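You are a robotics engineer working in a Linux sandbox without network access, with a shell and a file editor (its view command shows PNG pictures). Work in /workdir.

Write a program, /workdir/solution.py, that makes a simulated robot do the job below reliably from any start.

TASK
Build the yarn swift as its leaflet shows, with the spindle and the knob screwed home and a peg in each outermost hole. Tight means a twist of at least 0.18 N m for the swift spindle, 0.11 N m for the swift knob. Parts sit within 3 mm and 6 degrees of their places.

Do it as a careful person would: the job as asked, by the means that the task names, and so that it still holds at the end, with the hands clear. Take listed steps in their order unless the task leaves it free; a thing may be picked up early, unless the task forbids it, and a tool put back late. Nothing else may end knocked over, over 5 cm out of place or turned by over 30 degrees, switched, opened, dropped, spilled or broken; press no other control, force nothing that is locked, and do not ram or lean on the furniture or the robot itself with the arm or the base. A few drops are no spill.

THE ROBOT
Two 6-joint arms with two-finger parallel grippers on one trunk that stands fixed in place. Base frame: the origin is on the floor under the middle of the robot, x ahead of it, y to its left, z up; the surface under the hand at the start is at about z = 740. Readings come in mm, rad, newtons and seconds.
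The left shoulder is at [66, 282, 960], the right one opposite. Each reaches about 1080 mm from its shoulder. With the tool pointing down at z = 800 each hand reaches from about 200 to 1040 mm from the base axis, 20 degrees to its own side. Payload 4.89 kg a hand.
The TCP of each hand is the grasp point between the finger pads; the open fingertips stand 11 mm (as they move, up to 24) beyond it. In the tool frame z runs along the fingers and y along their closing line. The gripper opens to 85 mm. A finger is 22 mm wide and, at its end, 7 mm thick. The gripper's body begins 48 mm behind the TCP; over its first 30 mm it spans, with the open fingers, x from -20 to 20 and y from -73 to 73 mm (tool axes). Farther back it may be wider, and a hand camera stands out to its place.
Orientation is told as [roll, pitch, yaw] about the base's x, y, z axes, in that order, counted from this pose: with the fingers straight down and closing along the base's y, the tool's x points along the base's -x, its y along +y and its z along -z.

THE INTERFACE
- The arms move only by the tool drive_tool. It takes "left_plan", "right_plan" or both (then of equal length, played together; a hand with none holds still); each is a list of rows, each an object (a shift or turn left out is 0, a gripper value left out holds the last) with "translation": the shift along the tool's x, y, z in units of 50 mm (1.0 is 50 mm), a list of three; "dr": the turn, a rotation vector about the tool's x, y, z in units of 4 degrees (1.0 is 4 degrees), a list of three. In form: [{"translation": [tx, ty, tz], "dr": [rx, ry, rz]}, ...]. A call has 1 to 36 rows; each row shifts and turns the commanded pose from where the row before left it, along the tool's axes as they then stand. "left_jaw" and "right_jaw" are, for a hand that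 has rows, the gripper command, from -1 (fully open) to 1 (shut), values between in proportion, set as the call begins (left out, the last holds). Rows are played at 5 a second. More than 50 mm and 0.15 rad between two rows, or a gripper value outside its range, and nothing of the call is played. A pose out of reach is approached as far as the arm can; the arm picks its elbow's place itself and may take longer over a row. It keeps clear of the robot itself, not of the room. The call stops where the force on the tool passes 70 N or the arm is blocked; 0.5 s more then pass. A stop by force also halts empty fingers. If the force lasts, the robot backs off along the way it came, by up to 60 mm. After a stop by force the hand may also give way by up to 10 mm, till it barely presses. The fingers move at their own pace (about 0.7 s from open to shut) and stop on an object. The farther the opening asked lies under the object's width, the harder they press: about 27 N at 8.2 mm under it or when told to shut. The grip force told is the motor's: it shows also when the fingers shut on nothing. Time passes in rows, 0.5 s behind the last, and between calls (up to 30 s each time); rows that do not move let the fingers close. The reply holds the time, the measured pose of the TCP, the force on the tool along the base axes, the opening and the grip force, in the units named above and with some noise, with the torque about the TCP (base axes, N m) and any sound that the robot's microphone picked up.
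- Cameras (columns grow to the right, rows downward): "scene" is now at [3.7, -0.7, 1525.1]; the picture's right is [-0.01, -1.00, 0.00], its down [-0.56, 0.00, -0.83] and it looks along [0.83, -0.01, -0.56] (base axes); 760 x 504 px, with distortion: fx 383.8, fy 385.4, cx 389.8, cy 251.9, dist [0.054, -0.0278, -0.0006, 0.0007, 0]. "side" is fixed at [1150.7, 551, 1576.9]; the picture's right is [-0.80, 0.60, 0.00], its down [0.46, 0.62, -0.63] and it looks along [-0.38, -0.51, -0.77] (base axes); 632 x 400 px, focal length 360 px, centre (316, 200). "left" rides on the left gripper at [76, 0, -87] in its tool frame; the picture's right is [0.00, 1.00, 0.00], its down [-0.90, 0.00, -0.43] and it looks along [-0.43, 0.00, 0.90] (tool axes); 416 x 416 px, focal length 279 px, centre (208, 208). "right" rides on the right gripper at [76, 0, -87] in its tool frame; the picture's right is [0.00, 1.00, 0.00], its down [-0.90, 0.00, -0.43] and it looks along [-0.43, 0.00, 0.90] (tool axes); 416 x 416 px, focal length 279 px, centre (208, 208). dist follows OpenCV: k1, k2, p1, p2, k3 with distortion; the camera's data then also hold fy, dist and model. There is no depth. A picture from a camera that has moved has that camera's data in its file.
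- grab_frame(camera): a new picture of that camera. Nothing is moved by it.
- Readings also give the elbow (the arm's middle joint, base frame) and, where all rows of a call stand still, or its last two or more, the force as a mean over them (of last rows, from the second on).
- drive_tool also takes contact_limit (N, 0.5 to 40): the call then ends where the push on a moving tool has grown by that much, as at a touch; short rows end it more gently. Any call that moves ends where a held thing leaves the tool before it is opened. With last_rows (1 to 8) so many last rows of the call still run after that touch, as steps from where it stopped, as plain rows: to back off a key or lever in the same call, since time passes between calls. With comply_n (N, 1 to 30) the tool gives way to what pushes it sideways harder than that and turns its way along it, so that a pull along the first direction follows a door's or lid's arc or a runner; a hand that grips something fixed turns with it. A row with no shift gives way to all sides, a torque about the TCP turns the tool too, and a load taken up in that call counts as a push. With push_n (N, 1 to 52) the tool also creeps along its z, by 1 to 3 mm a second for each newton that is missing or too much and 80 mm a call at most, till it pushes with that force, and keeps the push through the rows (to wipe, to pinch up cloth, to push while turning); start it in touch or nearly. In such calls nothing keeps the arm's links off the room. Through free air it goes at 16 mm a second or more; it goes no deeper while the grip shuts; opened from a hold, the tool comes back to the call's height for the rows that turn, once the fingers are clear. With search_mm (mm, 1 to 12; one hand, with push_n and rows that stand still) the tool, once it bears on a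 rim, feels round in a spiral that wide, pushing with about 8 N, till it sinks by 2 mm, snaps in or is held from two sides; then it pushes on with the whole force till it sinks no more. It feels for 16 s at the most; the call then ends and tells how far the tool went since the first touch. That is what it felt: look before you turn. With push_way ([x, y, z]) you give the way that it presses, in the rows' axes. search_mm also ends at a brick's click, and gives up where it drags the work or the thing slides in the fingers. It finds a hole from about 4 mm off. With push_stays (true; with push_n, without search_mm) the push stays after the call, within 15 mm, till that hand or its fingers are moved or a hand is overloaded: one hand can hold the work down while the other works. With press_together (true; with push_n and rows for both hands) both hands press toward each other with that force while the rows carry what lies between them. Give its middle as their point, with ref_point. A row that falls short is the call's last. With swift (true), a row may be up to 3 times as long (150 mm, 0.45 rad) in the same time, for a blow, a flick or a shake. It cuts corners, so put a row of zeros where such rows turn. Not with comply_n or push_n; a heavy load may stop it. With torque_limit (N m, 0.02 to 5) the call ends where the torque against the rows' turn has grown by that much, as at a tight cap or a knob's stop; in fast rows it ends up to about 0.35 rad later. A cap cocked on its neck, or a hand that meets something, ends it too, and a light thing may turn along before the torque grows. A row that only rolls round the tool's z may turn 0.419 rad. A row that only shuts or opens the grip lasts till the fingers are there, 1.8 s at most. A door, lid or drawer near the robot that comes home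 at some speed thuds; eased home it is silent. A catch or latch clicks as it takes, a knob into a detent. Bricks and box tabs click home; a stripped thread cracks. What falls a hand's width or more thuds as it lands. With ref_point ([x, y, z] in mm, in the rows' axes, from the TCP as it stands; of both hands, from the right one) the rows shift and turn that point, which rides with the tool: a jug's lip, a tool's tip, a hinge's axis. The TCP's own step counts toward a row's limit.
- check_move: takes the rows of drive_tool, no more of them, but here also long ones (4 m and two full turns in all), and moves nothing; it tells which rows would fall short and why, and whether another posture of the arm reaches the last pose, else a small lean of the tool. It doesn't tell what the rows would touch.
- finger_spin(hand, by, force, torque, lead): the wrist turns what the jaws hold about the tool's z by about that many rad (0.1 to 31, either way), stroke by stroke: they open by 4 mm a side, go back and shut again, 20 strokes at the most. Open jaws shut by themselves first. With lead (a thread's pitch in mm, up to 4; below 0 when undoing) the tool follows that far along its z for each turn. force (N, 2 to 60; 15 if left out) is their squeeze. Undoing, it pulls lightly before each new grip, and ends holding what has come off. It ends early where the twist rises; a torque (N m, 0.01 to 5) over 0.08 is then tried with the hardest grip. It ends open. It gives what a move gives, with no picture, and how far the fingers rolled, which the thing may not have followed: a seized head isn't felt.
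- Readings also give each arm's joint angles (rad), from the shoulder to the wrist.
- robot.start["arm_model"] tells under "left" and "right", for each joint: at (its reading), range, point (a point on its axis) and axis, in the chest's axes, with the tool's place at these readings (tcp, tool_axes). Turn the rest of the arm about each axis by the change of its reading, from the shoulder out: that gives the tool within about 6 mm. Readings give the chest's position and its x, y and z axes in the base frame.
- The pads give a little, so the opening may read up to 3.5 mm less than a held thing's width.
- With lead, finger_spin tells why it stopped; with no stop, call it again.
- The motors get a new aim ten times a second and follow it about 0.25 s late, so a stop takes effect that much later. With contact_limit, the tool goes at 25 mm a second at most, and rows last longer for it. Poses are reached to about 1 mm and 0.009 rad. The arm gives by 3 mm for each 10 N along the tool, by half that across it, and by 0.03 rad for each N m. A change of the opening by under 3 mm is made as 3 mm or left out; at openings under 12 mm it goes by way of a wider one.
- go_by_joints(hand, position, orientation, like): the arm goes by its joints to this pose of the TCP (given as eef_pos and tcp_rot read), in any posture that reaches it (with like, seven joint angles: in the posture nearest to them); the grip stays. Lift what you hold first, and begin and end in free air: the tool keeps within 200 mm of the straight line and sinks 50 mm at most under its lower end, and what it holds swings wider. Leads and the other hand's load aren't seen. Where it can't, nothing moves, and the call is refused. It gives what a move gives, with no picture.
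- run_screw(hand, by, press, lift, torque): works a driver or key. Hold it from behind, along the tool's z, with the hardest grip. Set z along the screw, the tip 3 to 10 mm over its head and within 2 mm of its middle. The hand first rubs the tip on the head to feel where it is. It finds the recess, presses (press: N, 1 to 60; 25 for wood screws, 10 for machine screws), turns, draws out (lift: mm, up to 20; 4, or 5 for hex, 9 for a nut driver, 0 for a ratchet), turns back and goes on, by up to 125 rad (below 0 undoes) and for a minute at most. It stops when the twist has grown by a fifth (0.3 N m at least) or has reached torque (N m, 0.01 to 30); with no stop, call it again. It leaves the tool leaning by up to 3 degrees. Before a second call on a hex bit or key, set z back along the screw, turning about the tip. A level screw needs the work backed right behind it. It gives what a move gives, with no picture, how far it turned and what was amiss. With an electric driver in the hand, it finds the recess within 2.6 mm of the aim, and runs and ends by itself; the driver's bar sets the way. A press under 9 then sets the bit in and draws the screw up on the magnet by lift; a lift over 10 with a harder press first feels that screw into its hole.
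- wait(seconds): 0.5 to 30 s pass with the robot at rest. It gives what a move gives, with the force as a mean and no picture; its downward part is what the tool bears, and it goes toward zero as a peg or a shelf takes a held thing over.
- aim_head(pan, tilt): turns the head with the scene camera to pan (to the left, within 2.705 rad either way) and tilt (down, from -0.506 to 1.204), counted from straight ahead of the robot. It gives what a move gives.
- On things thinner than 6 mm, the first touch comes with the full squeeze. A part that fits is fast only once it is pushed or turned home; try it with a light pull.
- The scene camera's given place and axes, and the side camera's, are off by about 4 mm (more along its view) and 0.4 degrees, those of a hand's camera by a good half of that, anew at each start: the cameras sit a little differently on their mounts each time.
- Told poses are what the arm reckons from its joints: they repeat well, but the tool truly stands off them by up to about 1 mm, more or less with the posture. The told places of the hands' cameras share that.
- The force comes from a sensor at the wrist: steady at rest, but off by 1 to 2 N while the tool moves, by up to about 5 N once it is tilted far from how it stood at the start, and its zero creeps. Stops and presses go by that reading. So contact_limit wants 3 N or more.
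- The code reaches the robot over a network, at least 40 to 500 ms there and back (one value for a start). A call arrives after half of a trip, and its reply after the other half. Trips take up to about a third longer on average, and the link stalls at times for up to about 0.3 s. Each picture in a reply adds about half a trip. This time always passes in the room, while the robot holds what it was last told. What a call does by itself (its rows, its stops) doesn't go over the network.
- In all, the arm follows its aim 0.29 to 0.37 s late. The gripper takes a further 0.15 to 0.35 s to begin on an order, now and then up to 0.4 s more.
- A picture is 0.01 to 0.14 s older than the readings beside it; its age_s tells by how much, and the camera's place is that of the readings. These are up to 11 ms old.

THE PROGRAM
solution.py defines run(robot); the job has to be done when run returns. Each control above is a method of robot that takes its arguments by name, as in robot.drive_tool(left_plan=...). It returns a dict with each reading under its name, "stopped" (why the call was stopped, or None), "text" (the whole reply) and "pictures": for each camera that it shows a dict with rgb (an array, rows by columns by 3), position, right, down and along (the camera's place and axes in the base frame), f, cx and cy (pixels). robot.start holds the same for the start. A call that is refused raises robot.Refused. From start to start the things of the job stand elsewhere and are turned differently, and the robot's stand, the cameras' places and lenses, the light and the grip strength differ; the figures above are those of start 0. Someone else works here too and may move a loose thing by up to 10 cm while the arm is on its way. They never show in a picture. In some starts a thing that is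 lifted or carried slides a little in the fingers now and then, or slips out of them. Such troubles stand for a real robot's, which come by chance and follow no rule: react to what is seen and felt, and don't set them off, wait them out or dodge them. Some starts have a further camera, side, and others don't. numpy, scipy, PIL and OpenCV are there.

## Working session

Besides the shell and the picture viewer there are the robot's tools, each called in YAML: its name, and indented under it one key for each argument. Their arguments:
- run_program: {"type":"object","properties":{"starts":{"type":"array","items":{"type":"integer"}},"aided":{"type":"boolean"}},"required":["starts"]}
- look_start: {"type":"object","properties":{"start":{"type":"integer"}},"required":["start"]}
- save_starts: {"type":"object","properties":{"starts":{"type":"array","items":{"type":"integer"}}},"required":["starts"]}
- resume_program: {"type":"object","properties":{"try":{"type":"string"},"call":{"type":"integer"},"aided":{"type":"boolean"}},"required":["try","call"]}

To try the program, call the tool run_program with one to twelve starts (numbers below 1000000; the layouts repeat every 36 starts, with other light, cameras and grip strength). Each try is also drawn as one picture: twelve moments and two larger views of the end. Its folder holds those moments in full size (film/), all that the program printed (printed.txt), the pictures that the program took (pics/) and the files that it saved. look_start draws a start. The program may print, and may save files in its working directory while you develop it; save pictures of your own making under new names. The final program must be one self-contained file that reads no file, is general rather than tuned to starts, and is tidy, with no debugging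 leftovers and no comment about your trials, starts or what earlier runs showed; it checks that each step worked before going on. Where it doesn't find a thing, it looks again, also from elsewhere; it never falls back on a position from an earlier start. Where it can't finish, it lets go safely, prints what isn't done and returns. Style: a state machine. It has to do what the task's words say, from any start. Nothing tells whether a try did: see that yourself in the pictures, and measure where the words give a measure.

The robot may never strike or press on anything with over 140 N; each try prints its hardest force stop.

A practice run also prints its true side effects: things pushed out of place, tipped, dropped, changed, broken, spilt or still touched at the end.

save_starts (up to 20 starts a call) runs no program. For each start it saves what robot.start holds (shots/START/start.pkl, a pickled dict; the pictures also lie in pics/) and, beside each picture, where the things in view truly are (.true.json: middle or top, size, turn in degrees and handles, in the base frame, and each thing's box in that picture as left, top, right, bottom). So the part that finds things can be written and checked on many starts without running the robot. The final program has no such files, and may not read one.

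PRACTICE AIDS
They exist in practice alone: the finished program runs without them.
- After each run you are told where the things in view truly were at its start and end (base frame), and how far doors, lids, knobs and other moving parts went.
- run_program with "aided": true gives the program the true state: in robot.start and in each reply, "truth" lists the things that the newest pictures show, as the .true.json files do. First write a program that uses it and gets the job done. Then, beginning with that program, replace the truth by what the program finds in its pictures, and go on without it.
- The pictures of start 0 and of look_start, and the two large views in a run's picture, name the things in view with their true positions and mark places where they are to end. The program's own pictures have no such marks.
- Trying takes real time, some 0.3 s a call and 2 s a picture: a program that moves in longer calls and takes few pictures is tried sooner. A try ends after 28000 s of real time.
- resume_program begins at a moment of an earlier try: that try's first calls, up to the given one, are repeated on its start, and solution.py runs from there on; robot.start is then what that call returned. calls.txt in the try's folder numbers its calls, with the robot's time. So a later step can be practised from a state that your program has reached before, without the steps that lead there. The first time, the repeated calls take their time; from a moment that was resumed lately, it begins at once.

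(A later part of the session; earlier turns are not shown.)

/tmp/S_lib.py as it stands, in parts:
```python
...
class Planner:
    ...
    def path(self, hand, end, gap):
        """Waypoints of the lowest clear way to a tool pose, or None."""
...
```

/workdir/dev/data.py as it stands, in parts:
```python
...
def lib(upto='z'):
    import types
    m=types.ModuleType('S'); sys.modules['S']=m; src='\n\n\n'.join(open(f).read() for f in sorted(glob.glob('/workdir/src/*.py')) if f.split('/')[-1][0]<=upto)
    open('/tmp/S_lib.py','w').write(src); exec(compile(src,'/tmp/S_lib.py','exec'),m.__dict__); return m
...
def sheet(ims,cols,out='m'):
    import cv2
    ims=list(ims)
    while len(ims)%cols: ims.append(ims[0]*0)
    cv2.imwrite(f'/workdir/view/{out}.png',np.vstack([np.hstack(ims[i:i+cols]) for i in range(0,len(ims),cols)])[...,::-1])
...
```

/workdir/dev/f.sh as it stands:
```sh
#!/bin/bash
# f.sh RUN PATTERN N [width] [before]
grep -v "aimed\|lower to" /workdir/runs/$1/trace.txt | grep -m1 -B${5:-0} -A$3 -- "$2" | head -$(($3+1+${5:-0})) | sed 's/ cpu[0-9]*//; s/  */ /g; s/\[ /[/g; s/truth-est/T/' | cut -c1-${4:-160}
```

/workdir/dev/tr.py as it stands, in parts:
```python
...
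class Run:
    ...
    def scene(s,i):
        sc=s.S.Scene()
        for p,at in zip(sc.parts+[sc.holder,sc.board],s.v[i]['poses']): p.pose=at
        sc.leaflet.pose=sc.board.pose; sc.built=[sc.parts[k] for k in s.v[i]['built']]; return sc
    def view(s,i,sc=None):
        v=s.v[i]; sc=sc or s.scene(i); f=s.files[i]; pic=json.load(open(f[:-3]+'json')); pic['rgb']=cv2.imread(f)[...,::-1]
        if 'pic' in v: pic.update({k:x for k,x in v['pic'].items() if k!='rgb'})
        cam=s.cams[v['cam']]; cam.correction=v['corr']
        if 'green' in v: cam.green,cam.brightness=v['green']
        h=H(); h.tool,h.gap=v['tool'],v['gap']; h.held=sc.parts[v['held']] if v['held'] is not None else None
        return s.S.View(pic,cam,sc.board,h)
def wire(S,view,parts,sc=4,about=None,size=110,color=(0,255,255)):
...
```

run_program:
  starts: [60,70,71,73,76,82,84,87,88,89,91,93]
  aided: true

```text
start 60: the program ran to its end; ended at 1232 s after 449 calls; force stops 0; side effects: none; picture: runs/027_start60/film.png
truly, at the start (base frame, mm): swift foot middle [826.0, 100.0, 758.0], turned -41.0 degrees; cross foot middle [782.0, -87.0, 758.0], turned -1.0 degrees; nylon washer middle [659.0, 165.0, 753.0], turned -63.0 degrees; nylon washer middle [860.0, 250.0, 753.0], turned -139.0 degrees; swift arm middle [788.0, 423.0, 757.0], turned -1.0 degrees; swift arm middle [788.0, 498.0, 757.0], turned -1.0 degrees; yarn peg middle [731.0, -166.0, 806.0], turned -91.0 degrees; yarn peg middle [781.0, -167.0, 806.0], turned -91.0 degrees; yarn peg middle [831.0, -167.0, 806.0], turned -91.0 degrees; yarn peg middle [881.0, -168.0, 806.0], turned -91.0 degrees; swift spindle middle [917.0, -219.0, 754.0], turned -18.0 degrees; swift knob middle [678.0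, 62.0, 760.0], turned 19.0 degrees; yarn swift project board middle [785.0, 168.0, 744.0], turned -91.0 degrees; peg holder middle [781.0, -167.0, 760.0], turned -91.0 degrees
truly, at the end (base frame, mm): swift foot middle [788.0, 207.0, 758.0], turned -16.0 degrees; cross foot middle [788.0, 207.0, 758.0], turned 73.0 degrees; nylon washer middle [788.0, 206.0, 825.0], turned -65.0 degrees; nylon washer middle [788.0, 206.0, 801.0], turned -149.0 degrees; swift arm middle [788.0, 207.0, 813.0], turned -17.0 degrees; swift arm middle [788.0, 207.0, 813.0], turned 73.0 degrees; yarn peg middle [833.0, 355.0, 856.0], turned -55.0 degrees; yarn peg middle [936.0, 162.0, 856.0], turned -80.0 degrees; yarn peg middle [743.0, 58.0, 856.0], turned -71.0 degrees; yarn peg middle [640.0, 252.0, 856.0], turned -64.0 degrees; swift spindle middle [788.0, 207.0, 796.0], turned 84.0 degrees; swift knob middle [788.0, 207.0, 841.0], turned 47.0 degrees
The yarn swift is built.

start 70: the program ran to its end; ended at 1242 s after 433 calls; force stops 0; side effects: none; picture: runs/027_start70/film.png
truly, at the start (base frame, mm): swift foot middle [840.0, -41.0, 758.0], turned 21.0 degrees; cross foot middle [840.0, -171.0, 758.0], turned 0.0 degrees; nylon washer middle [710.0, 157.0, 753.0], turned -4.0 degrees; nylon washer middle [956.0, 98.0, 753.0], turned -109.0 degrees; swift arm middle [842.0, 339.0, 757.0], turned 0.0 degrees; swift arm middle [842.0, 414.0, 757.0], turned 0.0 degrees; yarn peg middle [790.0, -250.0, 806.0], turned -90.0 degrees; yarn peg middle [840.0, -251.0, 806.0], turned -90.0 degrees; yarn peg middle [890.0, -251.0, 806.0], turned -90.0 degrees; yarn peg middle [940.0, -251.0, 806.0], turned -90.0 degrees; swift spindle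 middle [674.0, -98.0, 764.0], turned 20.0 degrees; swift knob middle [675.0, 77.0, 760.0], turned 33.0 degrees; peg holder middle [840.0, -251.0, 760.0], turned -90.0 degrees; yarn swift project board middle [841.0, 84.0, 744.0], turned -90.0 degrees
truly, at the end (base frame, mm): swift foot middle [793.0, 11.0, 758.0], turned -3.0 degrees; cross foot middle [793.0, 11.0, 758.0], turned 87.0 degrees; nylon washer middle [792.0, 12.0, 801.0], turned -11.0 degrees; nylon washer middle [793.0, 11.0, 825.0], turned -118.0 degrees; swift arm middle [792.0, 11.0, 813.0], turned -4.0 degrees; swift arm middle [793.0, 11.0, 813.0], turned -93.0 degrees; yarn peg middle [801.0, 166.0, 856.0], turned -56.0 degrees; yarn peg middle [784.0, -144.0, 856.0], turned -84.0 degrees; yarn peg middle [947.0, 1.0, 856.0], turned -70.0 degrees; yarn peg middle [638.0, 20.0, 856.0], turned -59.0 degrees; swift spindle middle [793.0, 11.0, 796.0], turned 26.0 degrees; swift knob middle [793.0, 11.0, 841.0], turned 4.0 degrees
The yarn swift is built.

start 71: the program ran to its end; ended at 1220 s after 425 calls; force stops 0; side effects: none; picture: runs/027_start71/film.png
truly, at the start (base frame, mm): swift foot middle [749.0, 50.0, 758.0], turned -175.0 degrees; cross foot middle [831.0, -201.0, 758.0], turned 0.0 degrees; nylon washer middle [772.0, 127.0, 753.0], turned -135.0 degrees; nylon washer middle [909.0, 103.0, 753.0], turned 61.0 degrees; swift arm middle [865.0, 241.0, 757.0], turned -160.0 degrees; swift arm middle [834.0, 384.0, 757.0], turned 0.0 degrees; yarn peg middle [781.0, -281.0, 806.0], turned -90.0 degrees; yarn peg middle [831.0, -281.0, 806.0], turned -90.0 degrees; yarn peg middle [881.0, -281.0, 806.0], turned -90.0 degrees; yarn peg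 middle [931.0, -282.0, 806.0], turned -90.0 degrees; swift spindle middle [790.0, -132.0, 764.0], turned -25.0 degrees; swift knob middle [782.0, -31.0, 760.0], turned 39.0 degrees; peg holder middle [831.0, -281.0, 760.0], turned -90.0 degrees; yarn swift project board middle [832.0, 54.0, 744.0], turned -90.0 degrees
truly, at the end (base frame, mm): swift foot middle [845.0, 42.0, 758.0], turned -180.0 degrees; cross foot middle [845.0, 41.0, 758.0], turned 90.0 degrees; nylon washer middle [846.0, 42.0, 825.0], turned -138.0 degrees; nylon washer middle [846.0, 41.0, 801.0], turned 57.0 degrees; swift arm middle [846.0, 42.0, 813.0], turned 180.0 degrees; swift arm middle [846.0, 42.0, 813.0], turned -90.0 degrees; yarn peg middle [846.0, 197.0, 856.0], turned -56.0 degrees; yarn peg middle [1001.0, 42.0, 856.0], turned -70.0 degrees; yarn peg middle [846.0, -113.0, 856.0], turned -74.0 degrees; yarn peg middle [691.0, 42.0, 856.0], turned -59.0 degrees; swift spindle middle [845.0, 42.0, 796.0], turned -65.0 degrees; swift knob middle [845.0, 42.0, 841.0], turned 50.0 degrees
The yarn swift is built.

start 73: the program ran to its end; ended at 1685 s after 527 calls; force stops 0; side effects: none; picture: runs/027_start73/film.png
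truly, at the start (base frame, mm): swift foot middle [732.0, 108.0, 758.0], turned 179.0 degrees; cross foot middle [799.0, -175.0, 758.0], turned 2.0 degrees; nylon washer middle [705.0, 230.0, 753.0], turned -24.0 degrees; nylon washer middle [867.0, 229.0, 753.0], turned -180.0 degrees; swift arm middle [780.0, 334.0, 757.0], turned 2.0 degrees; swift arm middle [778.0, 409.0, 757.0], turned 2.0 degrees; yarn peg middle [752.0, -257.0, 806.0], turned -88.0 degrees; yarn peg middle [802.0, -255.0, 806.0], turned -88.0 degrees; yarn peg middle [851.0, -253.0, 806.0], turned -88.0 degrees; yarn peg middle [901.0, -252.0, 806.0], turned -88.0 degrees; swift spindle middle [830.0, -73.0, 764.0], turned 176.0 degrees; swift knob middle [594.0, -75.0, 755.0], turned -84.0 degrees; peg holder middle [802.0, -255.0, 760.0], turned -88.0 degrees
truly, at the end (base frame, mm): swift foot middle [742.0, 54.0, 758.0], turned 167.0 degrees; cross foot middle [742.0, 54.0, 758.0], turned 77.0 degrees; nylon washer middle [742.0, 55.0, 801.0], turned -48.0 degrees; nylon washer middle [742.0, 54.0, 825.0], turned 159.0 degrees; swift arm middle [742.0, 54.0, 813.0], turned -13.0 degrees; swift arm middle [742.0, 54.0, 813.0], turned -103.0 degrees; yarn peg middle [776.0, 205.0, 856.0], turned -63.0 degrees; yarn peg middle [708.0, -97.0, 856.0], turned -69.0 degrees; yarn peg middle [852.0, -254.0, 806.0], turned -88.0 degrees; yarn peg middle [902.0, -252.0, 806.0], turned -88.0 degrees; swift spindle middle [742.0, 54.0, 796.0], turned -71.0 degrees; swift knob middle [742.0, 54.0, 841.0], turned 32.0 degrees; peg holder middle [802.0, -256.0, 760.0], turned -88.0 degrees
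Setback while trying to stand a peg in each outermost hole: the fingers cannot get at the peg
Setback while trying to stand a peg in each outermost hole: the fingers cannot get at the peg
Setback while trying to stand a peg in each outermost hole: the fingers cannot get at the peg
Setback while trying to stand a peg in each outermost hole: the fingers cannot get at the peg
Setback while trying to stand a peg in each outermost hole: the fingers cannot get at the peg
Setback while trying to stand a peg in each outermost hole: the fingers cannot get at the peg
Setback while trying to stand a peg in each outermost hole: the fingers cannot get at the peg
Setback while trying to stand a peg in each outermost hole: the fingers cannot get at the peg
Not done: stand a peg in each outermost hole; check the swift.

start 76: the program ran to its end; ended at 1273 s after 455 calls; force stops 0; side effects: none; picture: runs/027_start76/film.png
truly, at the start (base frame, mm): swift foot middle [811.0, 170.0, 758.0], turned -109.0 degrees; cross foot middle [798.0, -191.0, 758.0], turned 1.0 degrees; nylon washer middle [682.0, 55.0, 753.0], turned -48.0 degrees; nylon washer middle [949.0, 188.0, 753.0], turned 172.0 degrees; swift arm middle [790.0, 319.0, 757.0], turned 1.0 degrees; swift arm middle [789.0, 394.0, 757.0], turned 1.0 degrees; yarn peg middle [749.0, -272.0, 806.0], turned -89.0 degrees; yarn peg middle [799.0, -271.0, 806.0], turned -89.0 degrees; yarn peg middle [849.0, -270.0, 806.0], turned -89.0 degrees; yarn peg middle [899.0, -270.0, 806.0], turned -89.0 degrees; swift spindle middle [635.0, -234.0, 764.0], turned -7.0 degrees; swift knob middle [655.0, 145.0, 760.0], turned -10.0 degrees; yarn swift project board middle [794.0, 64.0, 744.0],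 turned -89.0 degrees; peg holder middle [799.0, -271.0, 760.0], turned -89.0 degrees
truly, at the end (base frame, mm): swift foot middle [745.0, -7.0, 758.0], turned -90.0 degrees; cross foot middle [745.0, -7.0, 758.0], turned 1.0 degrees; nylon washer middle [745.0, -7.0, 801.0], turned -63.0 degrees; nylon washer middle [744.0, -7.0, 825.0], turned 162.0 degrees; swift arm middle [744.0, -7.0, 813.0], turned -89.0 degrees; swift arm middle [744.0, -7.0, 813.0], turned 1.0 degrees; yarn peg middle [743.0, 148.0, 856.0], turned -53.0 degrees; yarn peg middle [746.0, -162.0, 856.0], turned -84.0 degrees; yarn peg middle [900.0, -5.0, 856.0], turned -72.0 degrees; yarn peg middle [589.0, -9.0, 856.0], turned -74.0 degrees; swift spindle middle [745.0, -7.0, 796.0], turned -31.0 degrees; swift knob middle [745.0, -7.0, 841.0], turned -13.0 degrees; peg holder middle [799.0, -271.0, 760.0], turned -89.0 degrees
Setback while trying to lay down the swift foot: the swift foot is not where it was
Setback while trying to lay the cross foot into it: the cross foot slipped out of the fingers
The yarn swift is built.

start 82: the program ran to its end; ended at 1287 s after 432 calls; force stops 0; side effects: none; picture: runs/027_start82/film.png
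truly, at the start (base frame, mm): swift foot middle [668.0, 71.0, 758.0], turned 93.0 degrees; cross foot middle [787.0, -239.0, 758.0], turned 1.0 degrees; nylon washer middle [749.0, 409.0, 749.0], turned 95.0 degrees; nylon washer middle [934.0, -83.0, 753.0], turned -23.0 degrees; swift arm middle [808.0, 244.0, 757.0], turned -173.0 degrees; swift arm middle [781.0, 346.0, 757.0], turned 1.0 degrees; yarn peg middle [737.0, -320.0, 806.0], turned -89.0 degrees; yarn peg middle [787.0, -319.0, 806.0], turned -89.0 degrees; yarn peg middle [837.0, -319.0, 806.0], turned -89.0 degrees; yarn peg middle [887.0, -318.0, 806.0], turned -89.0 degrees; swift spindle middle [897.0, -360.0, 764.0], turned 1.0 degrees; swift knob middle [807.0, -145.0, 760.0], turned 55.0 degrees; yarn swift project board middle [784.0, 16.0, 744.0], turned -89.0 degrees; peg holder middle [787.0, -319.0, 760.0], turned -89.0 degrees
truly, at the end (base frame, mm): swift foot middle [714.0, 40.0, 758.0], turned 134.0 degrees; cross foot middle [714.0, 40.0, 758.0], turned 44.0 degrees; nylon washer middle [714.0, 40.0, 825.0], turned 54.0 degrees; nylon washer middle [714.0, 40.0, 801.0], turned -11.0 degrees; swift arm middle [714.0, 40.0, 813.0], turned 135.0 degrees; swift arm middle [714.0, 40.0, 813.0], turned 45.0 degrees; yarn peg middle [604.0, -70.0, 856.0], turned -65.0 degrees; yarn peg middle [823.0, 149.0, 856.0], turned -52.0 degrees; yarn peg middle [604.0, 149.0, 856.0], turned -43.0 degrees; yarn peg middle [824.0, -70.0, 856.0], turned -74.0 degrees; swift spindle middle [714.0, 40.0, 796.0], turned 40.0 degrees; swift knob middle [714.0, 40.0, 841.0], turned 78.0 degrees; peg holder middle [788.0, -320.0, 760.0], turned -90.0 degrees
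The yarn swift is built.

start 84: the program ran to its end; ended at 1402 s after 553 calls; force stops 0; side effects: none; picture: runs/027_start84/film.png
truly, at the start (base frame, mm): swift foot middle [849.0, 114.0, 758.0], turned -89.0 degrees; cross foot middle [843.0, -140.0, 758.0], turned 0.0 degrees; nylon washer middle [681.0, 356.0, 753.0], turned 149.0 degrees; nylon washer middle [937.0, 171.0, 753.0], turned -54.0 degrees; swift arm middle [777.0, 123.0, 757.0], turned 93.0 degrees; swift arm middle [835.0, 444.0, 757.0], turned 1.0 degrees; yarn peg middle [794.0, -222.0, 806.0], turned -89.0 degrees; yarn peg middle [844.0, -221.0, 806.0], turned -89.0 degrees; yarn peg middle [894.0, -220.0, 806.0], turned -89.0 degrees; yarn peg middle [944.0, -219.0, 806.0], turned -89.0 degrees; swift spindle middle [743.0, -166.0, 782.0], turned 35.0 degrees; swift knob middle [638.0, -147.0, 755.0], turned 81.0 degrees; peg holder middle [844.0, -221.0, 760.0], turned -89.0 degrees
truly, at the end (base frame, mm): swift foot middle [770.0, 133.0, 758.0], turned -45.0 degrees; cross foot middle [770.0, 133.0, 758.0], turned 46.0 degrees; nylon washer middle [770.0, 133.0, 825.0], turned 112.0 degrees; nylon washer middle [770.0, 132.0, 801.0], turned -54.0 degrees; swift arm middle [770.0, 133.0, 813.0], turned 136.0 degrees; swift arm middle [770.0, 133.0, 813.0], turned 46.0 degrees; yarn peg middle [878.0, 244.0, 856.0], turned -58.0 degrees; yarn peg middle [659.0, 241.0, 856.0], turned -59.0 degrees; yarn peg middle [881.0, 25.0, 856.0], turned -66.0 degrees; yarn peg middle [662.0, 22.0, 856.0], turned -72.0 degrees; swift spindle middle [770.0, 133.0, 796.0], turned -153.0 degrees; swift knob middle [770.0, 133.0, 841.0], turned -178.0 degrees
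Setback while trying to lay down the swift foot: the swift foot is not where it was
Setback while trying to put on the lower arm: the arm slipped out of the fingers
Setback while trying to put on the upper washer: the washer slipped out of the fingers
The yarn swift is built.

start 87: the program ran to its end; ended at 1358 s after 445 calls; force stops 0; side effects: none; picture: runs/027_start87/film.png
truly, at the start (base frame, mm): swift foot middle [784.0, 127.0, 758.0], turned 172.0 degrees; cross foot middle [850.0, -188.0, 758.0], turned 0.0 degrees; nylon washer middle [659.0, 55.0, 750.0], turned -13.0 degrees; nylon washer middle [953.0, 17.0, 753.0], turned 76.0 degrees; swift arm middle [816.0, 315.0, 757.0], turned 175.0 degrees; swift arm middle [847.0, 397.0, 757.0], turned 0.0 degrees; yarn peg middle [801.0, -268.0, 806.0], turned -90.0 degrees; yarn peg middle [851.0, -268.0, 806.0], turned -90.0 degrees; yarn peg middle [901.0, -267.0, 806.0], turned -90.0 degrees; yarn peg middle [951.0, -267.0, 806.0], turned -90.0 degrees; swift spindle middle [923.0, -331.0, 754.0], turned -79.0 degrees; swift knob middle [744.0, 17.0, 760.0], turned -116.0 degrees; yarn swift project board middle [849.0, 67.0, 744.0], turned -90.0 degrees; peg holder middle [851.0, -268.0, 760.0], turned -90.0 degrees
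truly, at the end (base frame, mm): swift foot middle [812.0, 137.0, 758.0], turned 180.0 degrees; cross foot middle [812.0, 137.0, 758.0], turned 90.0 degrees; nylon washer middle [812.0, 137.0, 801.0], turned 49.0 degrees; nylon washer middle [811.0, 137.0, 825.0], turned 75.0 degrees; swift arm middle [812.0, 136.0, 813.0], turned -179.0 degrees; swift arm middle [812.0, 136.0, 813.0], turned -89.0 degrees; yarn peg middle [810.0, 291.0, 856.0], turned -48.0 degrees; yarn peg middle [657.0, 134.0, 856.0], turned -52.0 degrees; yarn peg middle [814.0, -19.0, 856.0], turned -67.0 degrees; yarn peg middle [967.0, 138.0, 856.0], turned -72.0 degrees; swift spindle middle [812.0, 137.0, 796.0], turned 109.0 degrees; swift knob middle [812.0, 137.0, 841.0], turned -110.0 degrees
The yarn swift is built.

start 88: the program ran to its end; ended at 1415 s after 502 calls; force stops 0; side effects: none; picture: runs/027_start88/film.png
truly, at the start (base frame, mm): swift foot middle [859.0, 106.0, 758.0], turned -174.0 degrees; cross foot middle [833.0, -106.0, 758.0], turned 0.0 degrees; nylon washer middle [679.0, 225.0, 753.0], turned 150.0 degrees; nylon washer middle [884.0, 216.0, 753.0], turned -103.0 degrees; swift arm middle [836.0, 404.0, 757.0], turned 0.0 degrees; swift arm middle [836.0, 479.0, 757.0], turned 0.0 degrees; yarn peg middle [782.0, -186.0, 806.0], turned -90.0 degrees; yarn peg middle [832.0, -186.0, 806.0], turned -90.0 degrees; yarn peg middle [882.0, -186.0, 806.0], turned -90.0 degrees; yarn peg middle [932.0, -187.0, 806.0], turned -90.0 degrees; swift spindle middle [725.0, -56.0, 767.0], turned 93.0 degrees; swift knob middle [810.0, 25.0, 760.0], turned -62.0 degrees; yarn swift project board middle [835.0, 149.0, 744.0], turned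 -90.0 degrees; peg holder middle [832.0, -186.0, 760.0], turned -90.0 degrees
truly, at the end (base frame, mm): swift foot middle [778.0, 222.0, 758.0], turned -135.0 degrees; cross foot middle [778.0, 222.0, 758.0], turned -46.0 degrees; nylon washer middle [778.0, 222.0, 801.0], turned 156.0 degrees; nylon washer middle [778.0, 223.0, 825.0], turned -97.0 degrees; swift arm middle [778.0, 222.0, 813.0], turned 44.0 degrees; swift arm middle [778.0, 222.0, 813.0], turned -46.0 degrees; yarn peg middle [890.0, 329.0, 856.0], turned -49.0 degrees; yarn peg middle [666.0, 115.0, 856.0], turned -68.0 degrees; yarn peg middle [885.0, 111.0, 856.0], turned -68.0 degrees; yarn peg middle [670.0, 334.0, 856.0], turned -46.0 degrees; swift spindle middle [778.0, 222.0, 796.0], turned 34.0 degrees; swift knob middle [778.0, 222.0, 841.0], turned -47.0 degrees
Setback while trying to lay down the swift foot: the swift foot slipped out of the fingers
Setback while trying to lay down the swift foot: the swift foot slipped out of the fingers
The yarn swift is built.

start 89: the program ran to its end; ended at 1211 s after 431 calls; force stops 0; side effects: none; picture: runs/027_start89/film.png
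truly, at the start (base frame, mm): swift foot middle [803.0, 49.0, 758.0], turned 116.0 degrees; cross foot middle [791.0, -258.0, 758.0], turned 0.0 degrees; nylon washer middle [658.0, 127.0, 753.0], turned 178.0 degrees; nylon washer middle [942.0, -58.0, 753.0], turned -102.0 degrees; swift arm middle [802.0, 267.0, 757.0], turned -175.0 degrees; swift arm middle [792.0, 327.0, 757.0], turned 0.0 degrees; yarn peg middle [741.0, -338.0, 806.0], turned -90.0 degrees; yarn peg middle [791.0, -338.0, 806.0], turned -90.0 degrees; yarn peg middle [841.0, -338.0, 806.0], turned -90.0 degrees; yarn peg middle [891.0, -338.0, 806.0], turned -90.0 degrees; swift spindle middle [681.0, -103.0, 764.0], turned 62.0 degrees; swift knob middle [600.0, -39.0, 752.0], turned -99.0 degrees; peg holder middle [791.0, -338.0, 760.0], turned -90.0 degrees; yarn swift project board middle [792.0, -3.0, 744.0], turned -90.0 degrees
truly, at the end (base frame, mm): swift foot middle [751.0, 75.0, 758.0], turned 104.0 degrees; cross foot middle [751.0, 75.0, 758.0], turned 15.0 degrees; nylon washer middle [751.0, 75.0, 801.0], turned 180.0 degrees; nylon washer middle [751.0, 75.0, 825.0], turned -98.0 degrees; swift arm middle [751.0, 75.0, 813.0], turned 105.0 degrees; swift arm middle [751.0, 75.0, 813.0], turned 15.0 degrees; yarn peg middle [601.0, 35.0, 856.0], turned -60.0 degrees; yarn peg middle [901.0, 114.0, 856.0], turned -60.0 degrees; yarn peg middle [712.0, 225.0, 856.0], turned -45.0 degrees; yarn peg middle [791.0, -75.0, 856.0], turned -71.0 degrees; swift spindle middle [751.0, 75.0, 796.0], turned 93.0 degrees; swift knob middle [751.0, 75.0, 841.0], turned -110.0 degrees; peg holder middle [792.0, -338.0, 760.0], turned -90.0 degrees
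The yarn swift is built.

start 91: the program ran to its end; ended at 1336 s after 494 calls; force stops 0; side effects: none; picture: runs/027_start91/film.png
truly, at the start (base frame, mm): swift foot middle [603.0, -19.0, 757.0], turned -90.0 degrees; cross foot middle [784.0, -132.0, 758.0], turned -1.0 degrees; nylon washer middle [652.0, 223.0, 753.0], turned -155.0 degrees; nylon washer middle [876.0, 181.0, 753.0], turned 121.0 degrees; swift arm middle [795.0, 378.0, 757.0], turned -1.0 degrees; swift arm middle [797.0, 453.0, 757.0], turned -1.0 degrees; yarn peg middle [732.0, -211.0, 806.0], turned -91.0 degrees; yarn peg middle [782.0, -212.0, 806.0], turned -91.0 degrees; yarn peg middle [832.0, -213.0, 806.0], turned -91.0 degrees; yarn peg middle [882.0, -214.0, 806.0], turned -91.0 degrees; swift spindle middle [776.0, -75.0, 764.0], turned -96.0 degrees; swift knob middle [630.0, 153.0, 760.0], turned 96.0 degrees; peg holder middle [782.0, -212.0, 760.0], turned -91.0 degrees; yarn swift project board middle [790.0, 123.0, 744.0], turned -91.0 degrees
truly, at the end (base frame, mm): swift foot middle [735.0, 93.0, 758.0], turned -91.0 degrees; cross foot middle [735.0, 94.0, 758.0], turned 0.0 degrees; nylon washer middle [735.0, 93.0, 801.0], turned -173.0 degrees; nylon washer middle [735.0, 94.0, 825.0], turned 111.0 degrees; swift arm middle [735.0, 94.0, 813.0], turned -91.0 degrees; swift arm middle [735.0, 94.0, 813.0], turned -1.0 degrees; yarn peg middle [738.0, 249.0, 856.0], turned -46.0 degrees; yarn peg middle [580.0, 97.0, 856.0], turned -62.0 degrees; yarn peg middle [731.0, -61.0, 856.0], turned -86.0 degrees; yarn peg middle [890.0, 91.0, 856.0], turned -73.0 degrees; swift spindle middle [735.0, 93.0, 796.0], turned -156.0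 degrees; swift knob middle [735.0, 93.0, 841.0], turned 97.0 degrees; peg holder middle [782.0, -212.0, 760.0], turned -91.0 degrees
Setback while trying to stand the spindle in the feet: the spindle does not sit right
Setback while trying to put on the lower arm: the arm is not where it was
The yarn swift is built.

start 93: the program ran to its end; ended at 1799 s after 888 calls; force stops 0; side effects: none; picture: runs/027_start93/film.png
truly, at the start (base frame, mm): swift foot middle [789.0, 121.0, 758.0], turned 171.0 degrees; cross foot middle [785.0, -85.0, 758.0], turned 0.0 degrees; nylon washer middle [666.0, 8.0, 753.0], turned -42.0 degrees; nylon washer middle [938.0, 310.0, 753.0], turned -132.0 degrees; swift arm middle [775.0, 417.0, 757.0], turned -174.0 degrees; swift arm middle [785.0, 500.0, 757.0], turned 0.0 degrees; yarn peg middle [735.0, -165.0, 806.0], turned -90.0 degrees; yarn peg middle [785.0, -165.0, 806.0], turned -90.0 degrees; yarn peg middle [835.0, -165.0, 806.0], turned -90.0 degrees; yarn peg middle [885.0, -165.0, 806.0], turned -90.0 degrees; swift spindle middle [680.0, -269.0, 755.0], turned 59.0 degrees; swift knob middle [736.0, 262.0, 760.0], turned -38.0 degrees; yarn swift project board middle [785.0, 170.0, 744.0], turned -90.0 degrees; peg holder middle [785.0, -165.0, 760.0], turned -90.0 degrees
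truly, at the end (base frame, mm): swift foot middle [735.0, 132.0, 758.0], turned -151.0 degrees; cross foot middle [734.0, 132.0, 758.0], turned 119.0 degrees; nylon washer middle [735.0, 132.0, 801.0], turned -28.0 degrees; nylon washer middle [735.0, 132.0, 825.0], turned -146.0 degrees; swift arm middle [735.0, 132.0, 813.0], turned -151.0 degrees; swift arm middle [735.0, 132.0, 813.0], turned -61.0 degrees; yarn peg middle [871.0, 208.0, 856.0], turned -58.0 degrees; yarn peg middle [811.0, -3.0, 856.0], turned -73.0 degrees; yarn peg middle [600.0, 57.0, 856.0], turned -68.0 degrees; yarn peg middle [659.0, 267.0, 856.0], turned -64.0 degrees; swift spindle middle [735.0, 132.0, 796.0], turned 4.0 degrees; swift knob middle [735.0, 132.0, 841.0], turned -42.0 degrees
Setback while trying to lay the cross foot into it: the cross foot does not go into its place
Setback while trying to lay the cross foot into it: the cross foot does not go into its place
Setback while trying to lay the cross foot into it: the cross foot does not go into its place
The yarn swift is built.
```

```bash
cd /workdir; export OMP_NUM_THREADS=1 OPENBLAS_NUM_THREADS=1; dev/f.sh 027_start73 "== PEGS" 60 200 | cut -c1-220; grep -n "survey" runs/027_start73/trace.txt | head -2 | cut -c1-400
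```

```text
[c296 v88 t994] == PEGS
[c296 v88 t994] align by 4.9
[c308 v90 t1026] swift 0.88 [741.4 55.7 758. ] tilt0.0 yaw-12.7 | T [0.6 -0.7 -0. ] tilt0 yaw167.0 armyaw-12.8
[c313 v92 t1038] located peg [752.4 -258.1 806.5] tilt0.0 yaw-99.1 | T [-0.4 1.1 -0.5] tilt0 yaw-88.0
[c313 v92 t1038] pick peg right lean-30 cost1.4 open30 grip [6. 0. 21.2] goal [775.6 206.9 856.5] tilt0.0 yaw-72.8
[c319 v93 t1053] picked gap 13.7
[c323 v95 t1060] grip change [-0.1 -0.4 0.2] [0.2 -0.2 -0.1] score 0.75 | T [-0.9 0.1 1. ] tilt0 yaw-62.0
[c323 v95 t1060] swift 0.00 [741.4 55.7 758. ] tilt0.0 yaw-12.7 | T [0.6 -0.7 -0. ] tilt0 yaw167.0 armyaw-13.9
[c328 v95 t1073] came down True -0.6
[c335 v97 t1088] swift 0.86 [740.9 54.8 758. ] tilt0.0 yaw-12.7 | T [1.1 -0.8 -0. ] tilt0 yaw167.0 armyaw-12.8
[c335 v97 t1088] height_in_seat peg -0.7 | T [-2.5 -1.2 -0.5] tilt0 yaw-63.0
[c335 v97 t1088] == PEGS
[c340 v99 t1103] located peg [802.5 -256.4 806.5] tilt0.0 yaw148.4 | T [-0.5 0.4 -0.5] tilt0 yaw-88.0
[c340 v99 t1103] pick peg right lean0 cost0.0 open30 grip [0. 0. 22.8] goal [706.6 -96.4 856.5] tilt0.0 yaw167.2
[c346 v100 t1119] picked gap 14.0
[c350 v102 t1124] grip change [0.7 -0.5 0.5] [-0.2 -0.4 -0. ] score 0.75 | T [0.4 0.9 0.6] tilt0 yaw-69.0
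[c350 v102 t1124] swift 0.90 [741.4 53.6 758. ] tilt0.0 yaw-12.8 | T [0.6 0.4 0. ] tilt0 yaw167.0 armyaw-12.3
[c353 v102 t1132] came down True -3.7
[c359 v104 t1143] swift 0.91 [741.5 54.2 758. ] tilt0.0 yaw-12.6 | T [0.5 -0.2 -0. ] tilt0 yaw167.0 armyaw-12.3
[c359 v104 t1143] height_in_seat peg -0.8 | T [-0.5 0.9 -0.5] tilt0 yaw-69.0
[c359 v104 t1143] == PEGS
[c363 v106 t1154] located peg [901.7 -252.7 806.5] tilt0.0 yaw43.7 | T [0.3 0.7 -0.5] tilt0 yaw-88.0
[c363 v106 t1154] put aside peg
[c363 v106 t1154] SETBACK the fingers cannot get at the peg
[c383 v114 t1216] swift 0.80 [741.3 54.1 757.9] tilt0.0 yaw-12.5 | T [0.7 -0.1 0.1] tilt0 yaw167.0 armyaw-12.6
[c383 v114 t1216] survey peg [902. -252. 806.] t0; peg [902. -252. 807.] t0
[c383 v114 t1216] == PEGS
[c387 v116 t1226] located peg [901.6 -252.8 806.5] tilt0.0 yaw135.3 | T [0.4 0.8 -0.5] tilt0 yaw-88.0
[c387 v116 t1226] put aside peg
[c387 v116 t1226] SETBACK the fingers cannot get at the peg
[c406 v124 t1286] swift 0.83 [741.4 54.3 758.2] tilt0.0 yaw-12.6 | T [0.6 -0.3 -0.2] tilt0 yaw167.0 armyaw-12.6
[c406 v124 t1286] survey peg [902. -252. 806.] t0; peg [902. -252. 807.] t0
[c406 v124 t1286] == PEGS
[c410 v126 t1295] located peg [902.1 -252.8 806.5] tilt0.0 yaw103.9 | T [-0.1 0.8 -0.5] tilt0 yaw-88.0
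[c410 v126 t1295] put aside peg
[c410 v126 t1295] SETBACK the fingers cannot get at the peg
[c429 v134 t1356] swift 0.88 [741.6 54.3 757.7] tilt0.0 yaw-12.6 | T [0.4 -0.3 0.3] tilt0 yaw167.0 armyaw-12.6
[c429 v134 t1356] survey peg [902. -253. 806.] t0; peg [902. -252. 807.] t0
[c429 v134 t1356] == PEGS
[c433 v136 t1365] located peg [901.8 -252.6 806.5] tilt0.0 yaw104.3 | T [0.2 0.6 -0.5] tilt0 yaw-88.0
[c433 v136 t1365] put aside peg
[c433 v136 t1365] SETBACK the fingers cannot get at the peg
[c452 v144 t1427] swift 0.84 [741.4 54.2 757.9] tilt0.0 yaw-12.6 | T [0.6 -0.2 0.1] tilt0 yaw167.0 armyaw-12.5
[c452 v144 t1427] survey peg [902. -252. 806.] t0; peg [902. -252. 807.] t0
[c452 v144 t1427] == PEGS
[c456 v146 t1437] located peg [902. -252.8 806.5] tilt0.0 yaw114.2 | T [-0. 0.8 -0.5] tilt0 yaw-88.0
[c456 v146 t1437] put aside peg
[c456 v146 t1437] SETBACK the fingers cannot get at the peg
[c475 v154 t1499] swift 0.82 [741.4 54.3 758. ] tilt0.0 yaw-12.6 | T [0.6 -0.3 -0. ] tilt0 yaw167.0 armyaw-12.6
[c475 v154 t1499] survey peg [902. -252. 807.] t0; peg [902. -252. 807.] t0
[c475 v154 t1499] == PEGS
[c479 v156 t1508] located peg [902. -252.8 806.5] tilt0.0 yaw23.7 | T [-0. 0.8 -0.5] tilt0 yaw-88.0
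[c479 v156 t1508] put aside peg
[c479 v156 t1508] SETBACK the fingers cannot get at the peg
[c498 v164 t1567] swift 0.88 [741.6 54.2 757.8] tilt0.0 yaw-12.6 | T [0.4 -0.2 0.2] tilt0 yaw167.0 armyaw-12.6
[c498 v164 t1567] survey peg [903. -253. 806.] t0; peg [902. -253. 807.] t0
[c498 v164 t1567] == PEGS
[c502 v166 t1576] located peg [901.6 -252.8 806.5] tilt0.0 yaw125.5 | T [0.4 0.8 -0.5] tilt0 yaw-88.0
[c502 v166 t1576] put aside peg
[c502 v166 t1576] SETBACK the fingers cannot get at the peg
[c521 v174 t1638] swift 0.82 [741.2 54.2 757.9] tilt0.0 yaw-12.6 | T [0.8 -0.2 0.1] tilt0 yaw167.0 armyaw-12.5
4:[c41 v18 t68 cpu17] survey swift foot [ 799. -176.  758.] t180; cross foot [732. 108. 758.] t0; arm [777. 410. 757.] t180; arm [780. 335. 757.] t0; peg [ 752. -257.  806.] t0; peg [ 802. -256.  807.] t0; peg [ 902. -252.  807.] t0; peg [ 902. -252.  807.] t0; spindle [831. -73. 764.] t90; washer [867. 229. 753.] t0; washer [704. 230. 753.] t0; knob [594. -75. 756.] t90
151:[c383 v114 t1216 cpu122] survey peg [ 902. -252.  806.] t0; peg [ 902. -252.  807.] t0
```

```bash
cd /workdir; grep -E "came down|SETBACK|pick cross|located cross|located swift|== CROSS|== SPIN" runs/027_start93/trace.txt | head -70 | cut -c1-150 | awk '{printf "%s ;", $0; if ($0 !~ /came down/) print ""}' | sed 's/\[c[0-9]* v\([0-9]*\) t[0-9]* cpu[0-9]*\]/v\1/g; s/  */ /g'
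```

```text
v20 located swift foot [789. 120.5 758. ] tilt0.0 yaw171.5 | truth-est [-0. 0.5 -0. ] tilt0 yaw171.0 ;
v24 located swift foot [737.2 130.9 758. ] tilt0.0 yaw-150.1 | truth-est [-0.2 0.1 0. ] tilt0 yaw-150.0 ;
v24 == CROSS_FOOT ;
v26 located cross foot [786.1 -85.2 758. ] tilt180.0 yaw0.2 | truth-est [-1.1 0.2 0. ] tilt180 yaw0.0 ;
v26 pick cross foot left lean0 cost2.0 open56 grip [-35. 0. 18.5] goal [737.2 130.9 761. ] tilt180.0 yaw-60.1 ;
v29 came down False 9.1 ;v31 came down False 8.9 ;v33 came down False 8.9 ;v35 came down False 14.2 ;v37 came down False 8.5 ;v39 came down False 17.9 ;v41 came down False 8.4 ;v43 came down False 17.7 ;v45 came down False 12.4 ;v47 came down False 8.5 ;v49 came down False 17.7 ;v51 came down False 18.0 ;v53 came down False 17.1 ;v55 came down False 8.8 ;v55 SETBACK the cross foot does not go into its place ;
v64 == CROSS_FOOT ;
v66 located cross foot [762.5 -71. 758. ] tilt180.0 yaw-0.1 | truth-est [41.5 -0. 0. ] tilt180 yaw0.0 ;
v66 pick cross foot left lean0 cost1.7 open56 grip [-35. 0. 18.5] goal [737. 130.5 760.9] tilt180.0 yaw-59.3 ;
v69 came down False 8.5 ;v71 came down False 8.8 ;v73 came down False 15.1 ;v75 came down False 15.3 ;v77 came down False 8.7 ;v79 came down False 14.0 ;v81 came down False 8.6 ;v83 came down False 17.4 ;v85 came down False 17.6 ;v87 came down False 15.4 ;v89 came down False 8.5 ;v91 came down False 17.4 ;v93 came down False 9.8 ;v95 came down False 9.8 ;v95 SETBACK the cross foot does not go into its place ;
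v104 == CROSS_FOOT ;
v106 located cross foot [759. -69.8 758. ] tilt180.0 yaw0.0 | truth-est [29. -0.2 0. ] tilt180 yaw0.0 ;
v106 pick cross foot right lean0 cost2.0 open56 grip [35. 0. 18.5] goal [735.3 132. 761.3] tilt180.0 yaw-59.8 ;
v109 came down False 9.0 ;v111 came down False 8.9 ;v113 came down False 8.6 ;v115 came down False 8.9 ;v117 came down False 8.6 ;v119 came down False 9.0 ;v121 came down False 8.4 ;v123 came down False 17.2 ;v125 came down False 17.2 ;v127 came down False 8.0 ;v129 came down False 7.7 ;v131 came down False 16.8 ;v133 came down False 7.5 ;v135 came down False 10.3 ;v135 SETBACK the cross foot does not go into its place ;
v144 == CROSS_FOOT ;
v148 located cross foot [771.1 -70. 758. ] tilt180.0 yaw-0.1 | truth-est [-1.1 0. 0. ] tilt180 yaw0.0 ;
v148 pick cross foot right lean0 cost2.1 open56 grip [-35. 0. 18.5] goal [734.3 130.7 760.9] tilt180.0 yaw119.5 ;
v151 came down True -0.1 ;v153 == SPINDLE ;
v159 came down True 0.8 ;v170 came down True -0.3 ;v177 came down True 0.0 ;v184 came down True 2.5 ;v191 came down True -0.5 ;v199 came down True 0.4 ;v210 came down True -4.7 ;v217 came down True 2.5 ;v224 came down True -4.0 ;
```

```bash
cd /workdir; export OMP_NUM_THREADS=1 OPENBLAS_NUM_THREADS=1; dev/f.sh 027_start93 "== CROSS_FOOT" 12 200 | cut -c1-170; cat > /tmp/t7.py <<'E'
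import sys; sys.path.insert(0,'/workdir/dev')
import data,tr,numpy as np,cv2
S=data.lib(); np.set_printoptions(precision=1,suppress=True)
r=tr.Run(S,'027_start93'); ims=[]
for i,k in ((26,26),(27,27),(28,28),(64,66),(65,66),(66,66)):
    sc=r.scene(k); v=r.view(i,sc); ims.append(tr.wire(S,v,[sc.cross_foot],1))
    print(i,[ (t['centre'],t['yaw']) for t in r.v[i]['truth'] if 'cross' in t['name']],sc.cross_foot.position)
data.sheet(ims,3)
E
python /tmp/t7.py
```

```text
[c62 v24 t108] == CROSS_FOOT
[c67 v26 t121] located cross foot [786.1 -85.2 758. ] tilt180.0 yaw0.2 | T [-1.1 0.2 0. ] tilt180 yaw0.0
[c67 v26 t121] pick cross foot left lean0 cost2.0 open56 grip [-35. 0. 18.5] goal [737.2 130.9 761. ] tilt180.0 yaw-60.1
[c74 v27 t137] picked gap 40.0
[c78 v29 t142] grip change [-0. 0. 0.] [0. 0. 0.] score 0.20 | T [-0.6 0.4 -39.5] tilt0 yaw-150.0
[c78 v29 t142] swift 0.65 [737.2 130.4 757.8] tilt0.0 yaw-150.1 | T [-0.2 0.6 0.2] tilt0 yaw-150.0
[c82 v29 t151] came down False 9.1
[c87 v31 t155] grip change [-0. 0. 0.] [0. 0. 0.] score 0.22 | T [-0.3 0.6 -39.3] tilt0 yaw-150.0
[c87 v31 t155] swift 0.69 [737.1 130.6 758. ] tilt0.0 yaw-149.8 | T [-0.1 0.4 -0. ] tilt0 yaw-150.0
[c91 v31 t164] came down False 8.9
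[c96 v33 t169] grip change [-0. 0. -0.] [-0. -0. 0.] score 0.20 | T [-1.5 -0.2 -38.9] tilt0 yaw-150.0
[c96 v33 t169] swift 0.70 [736.4 130.3 758.1] tilt0.0 yaw-149.8 | T [-0.4 -0.3 -0.1] tilt0 yaw-150.0
[c101 v33 t179] came down False 8.9
26 [([843.0, -83.0, 758.0], 0.0)] [786.1 -85.2 758. ]
27 [([820.0, 50.0, 808.0], -60.0)] [791.   99.7 807.9]
28 [([766.0, 81.0, 798.0], -60.0)] [737.6 130.6 797.5]
64 [([804.0, -71.0, 758.0], 0.0)] [762.5 -71.  758. ]
65 [([804.0, -71.0, 758.0], 0.0)] [762.5 -71.  758. ]
66 [([804.0, -71.0, 758.0], 0.0)] [762.5 -71.  758. ]
```

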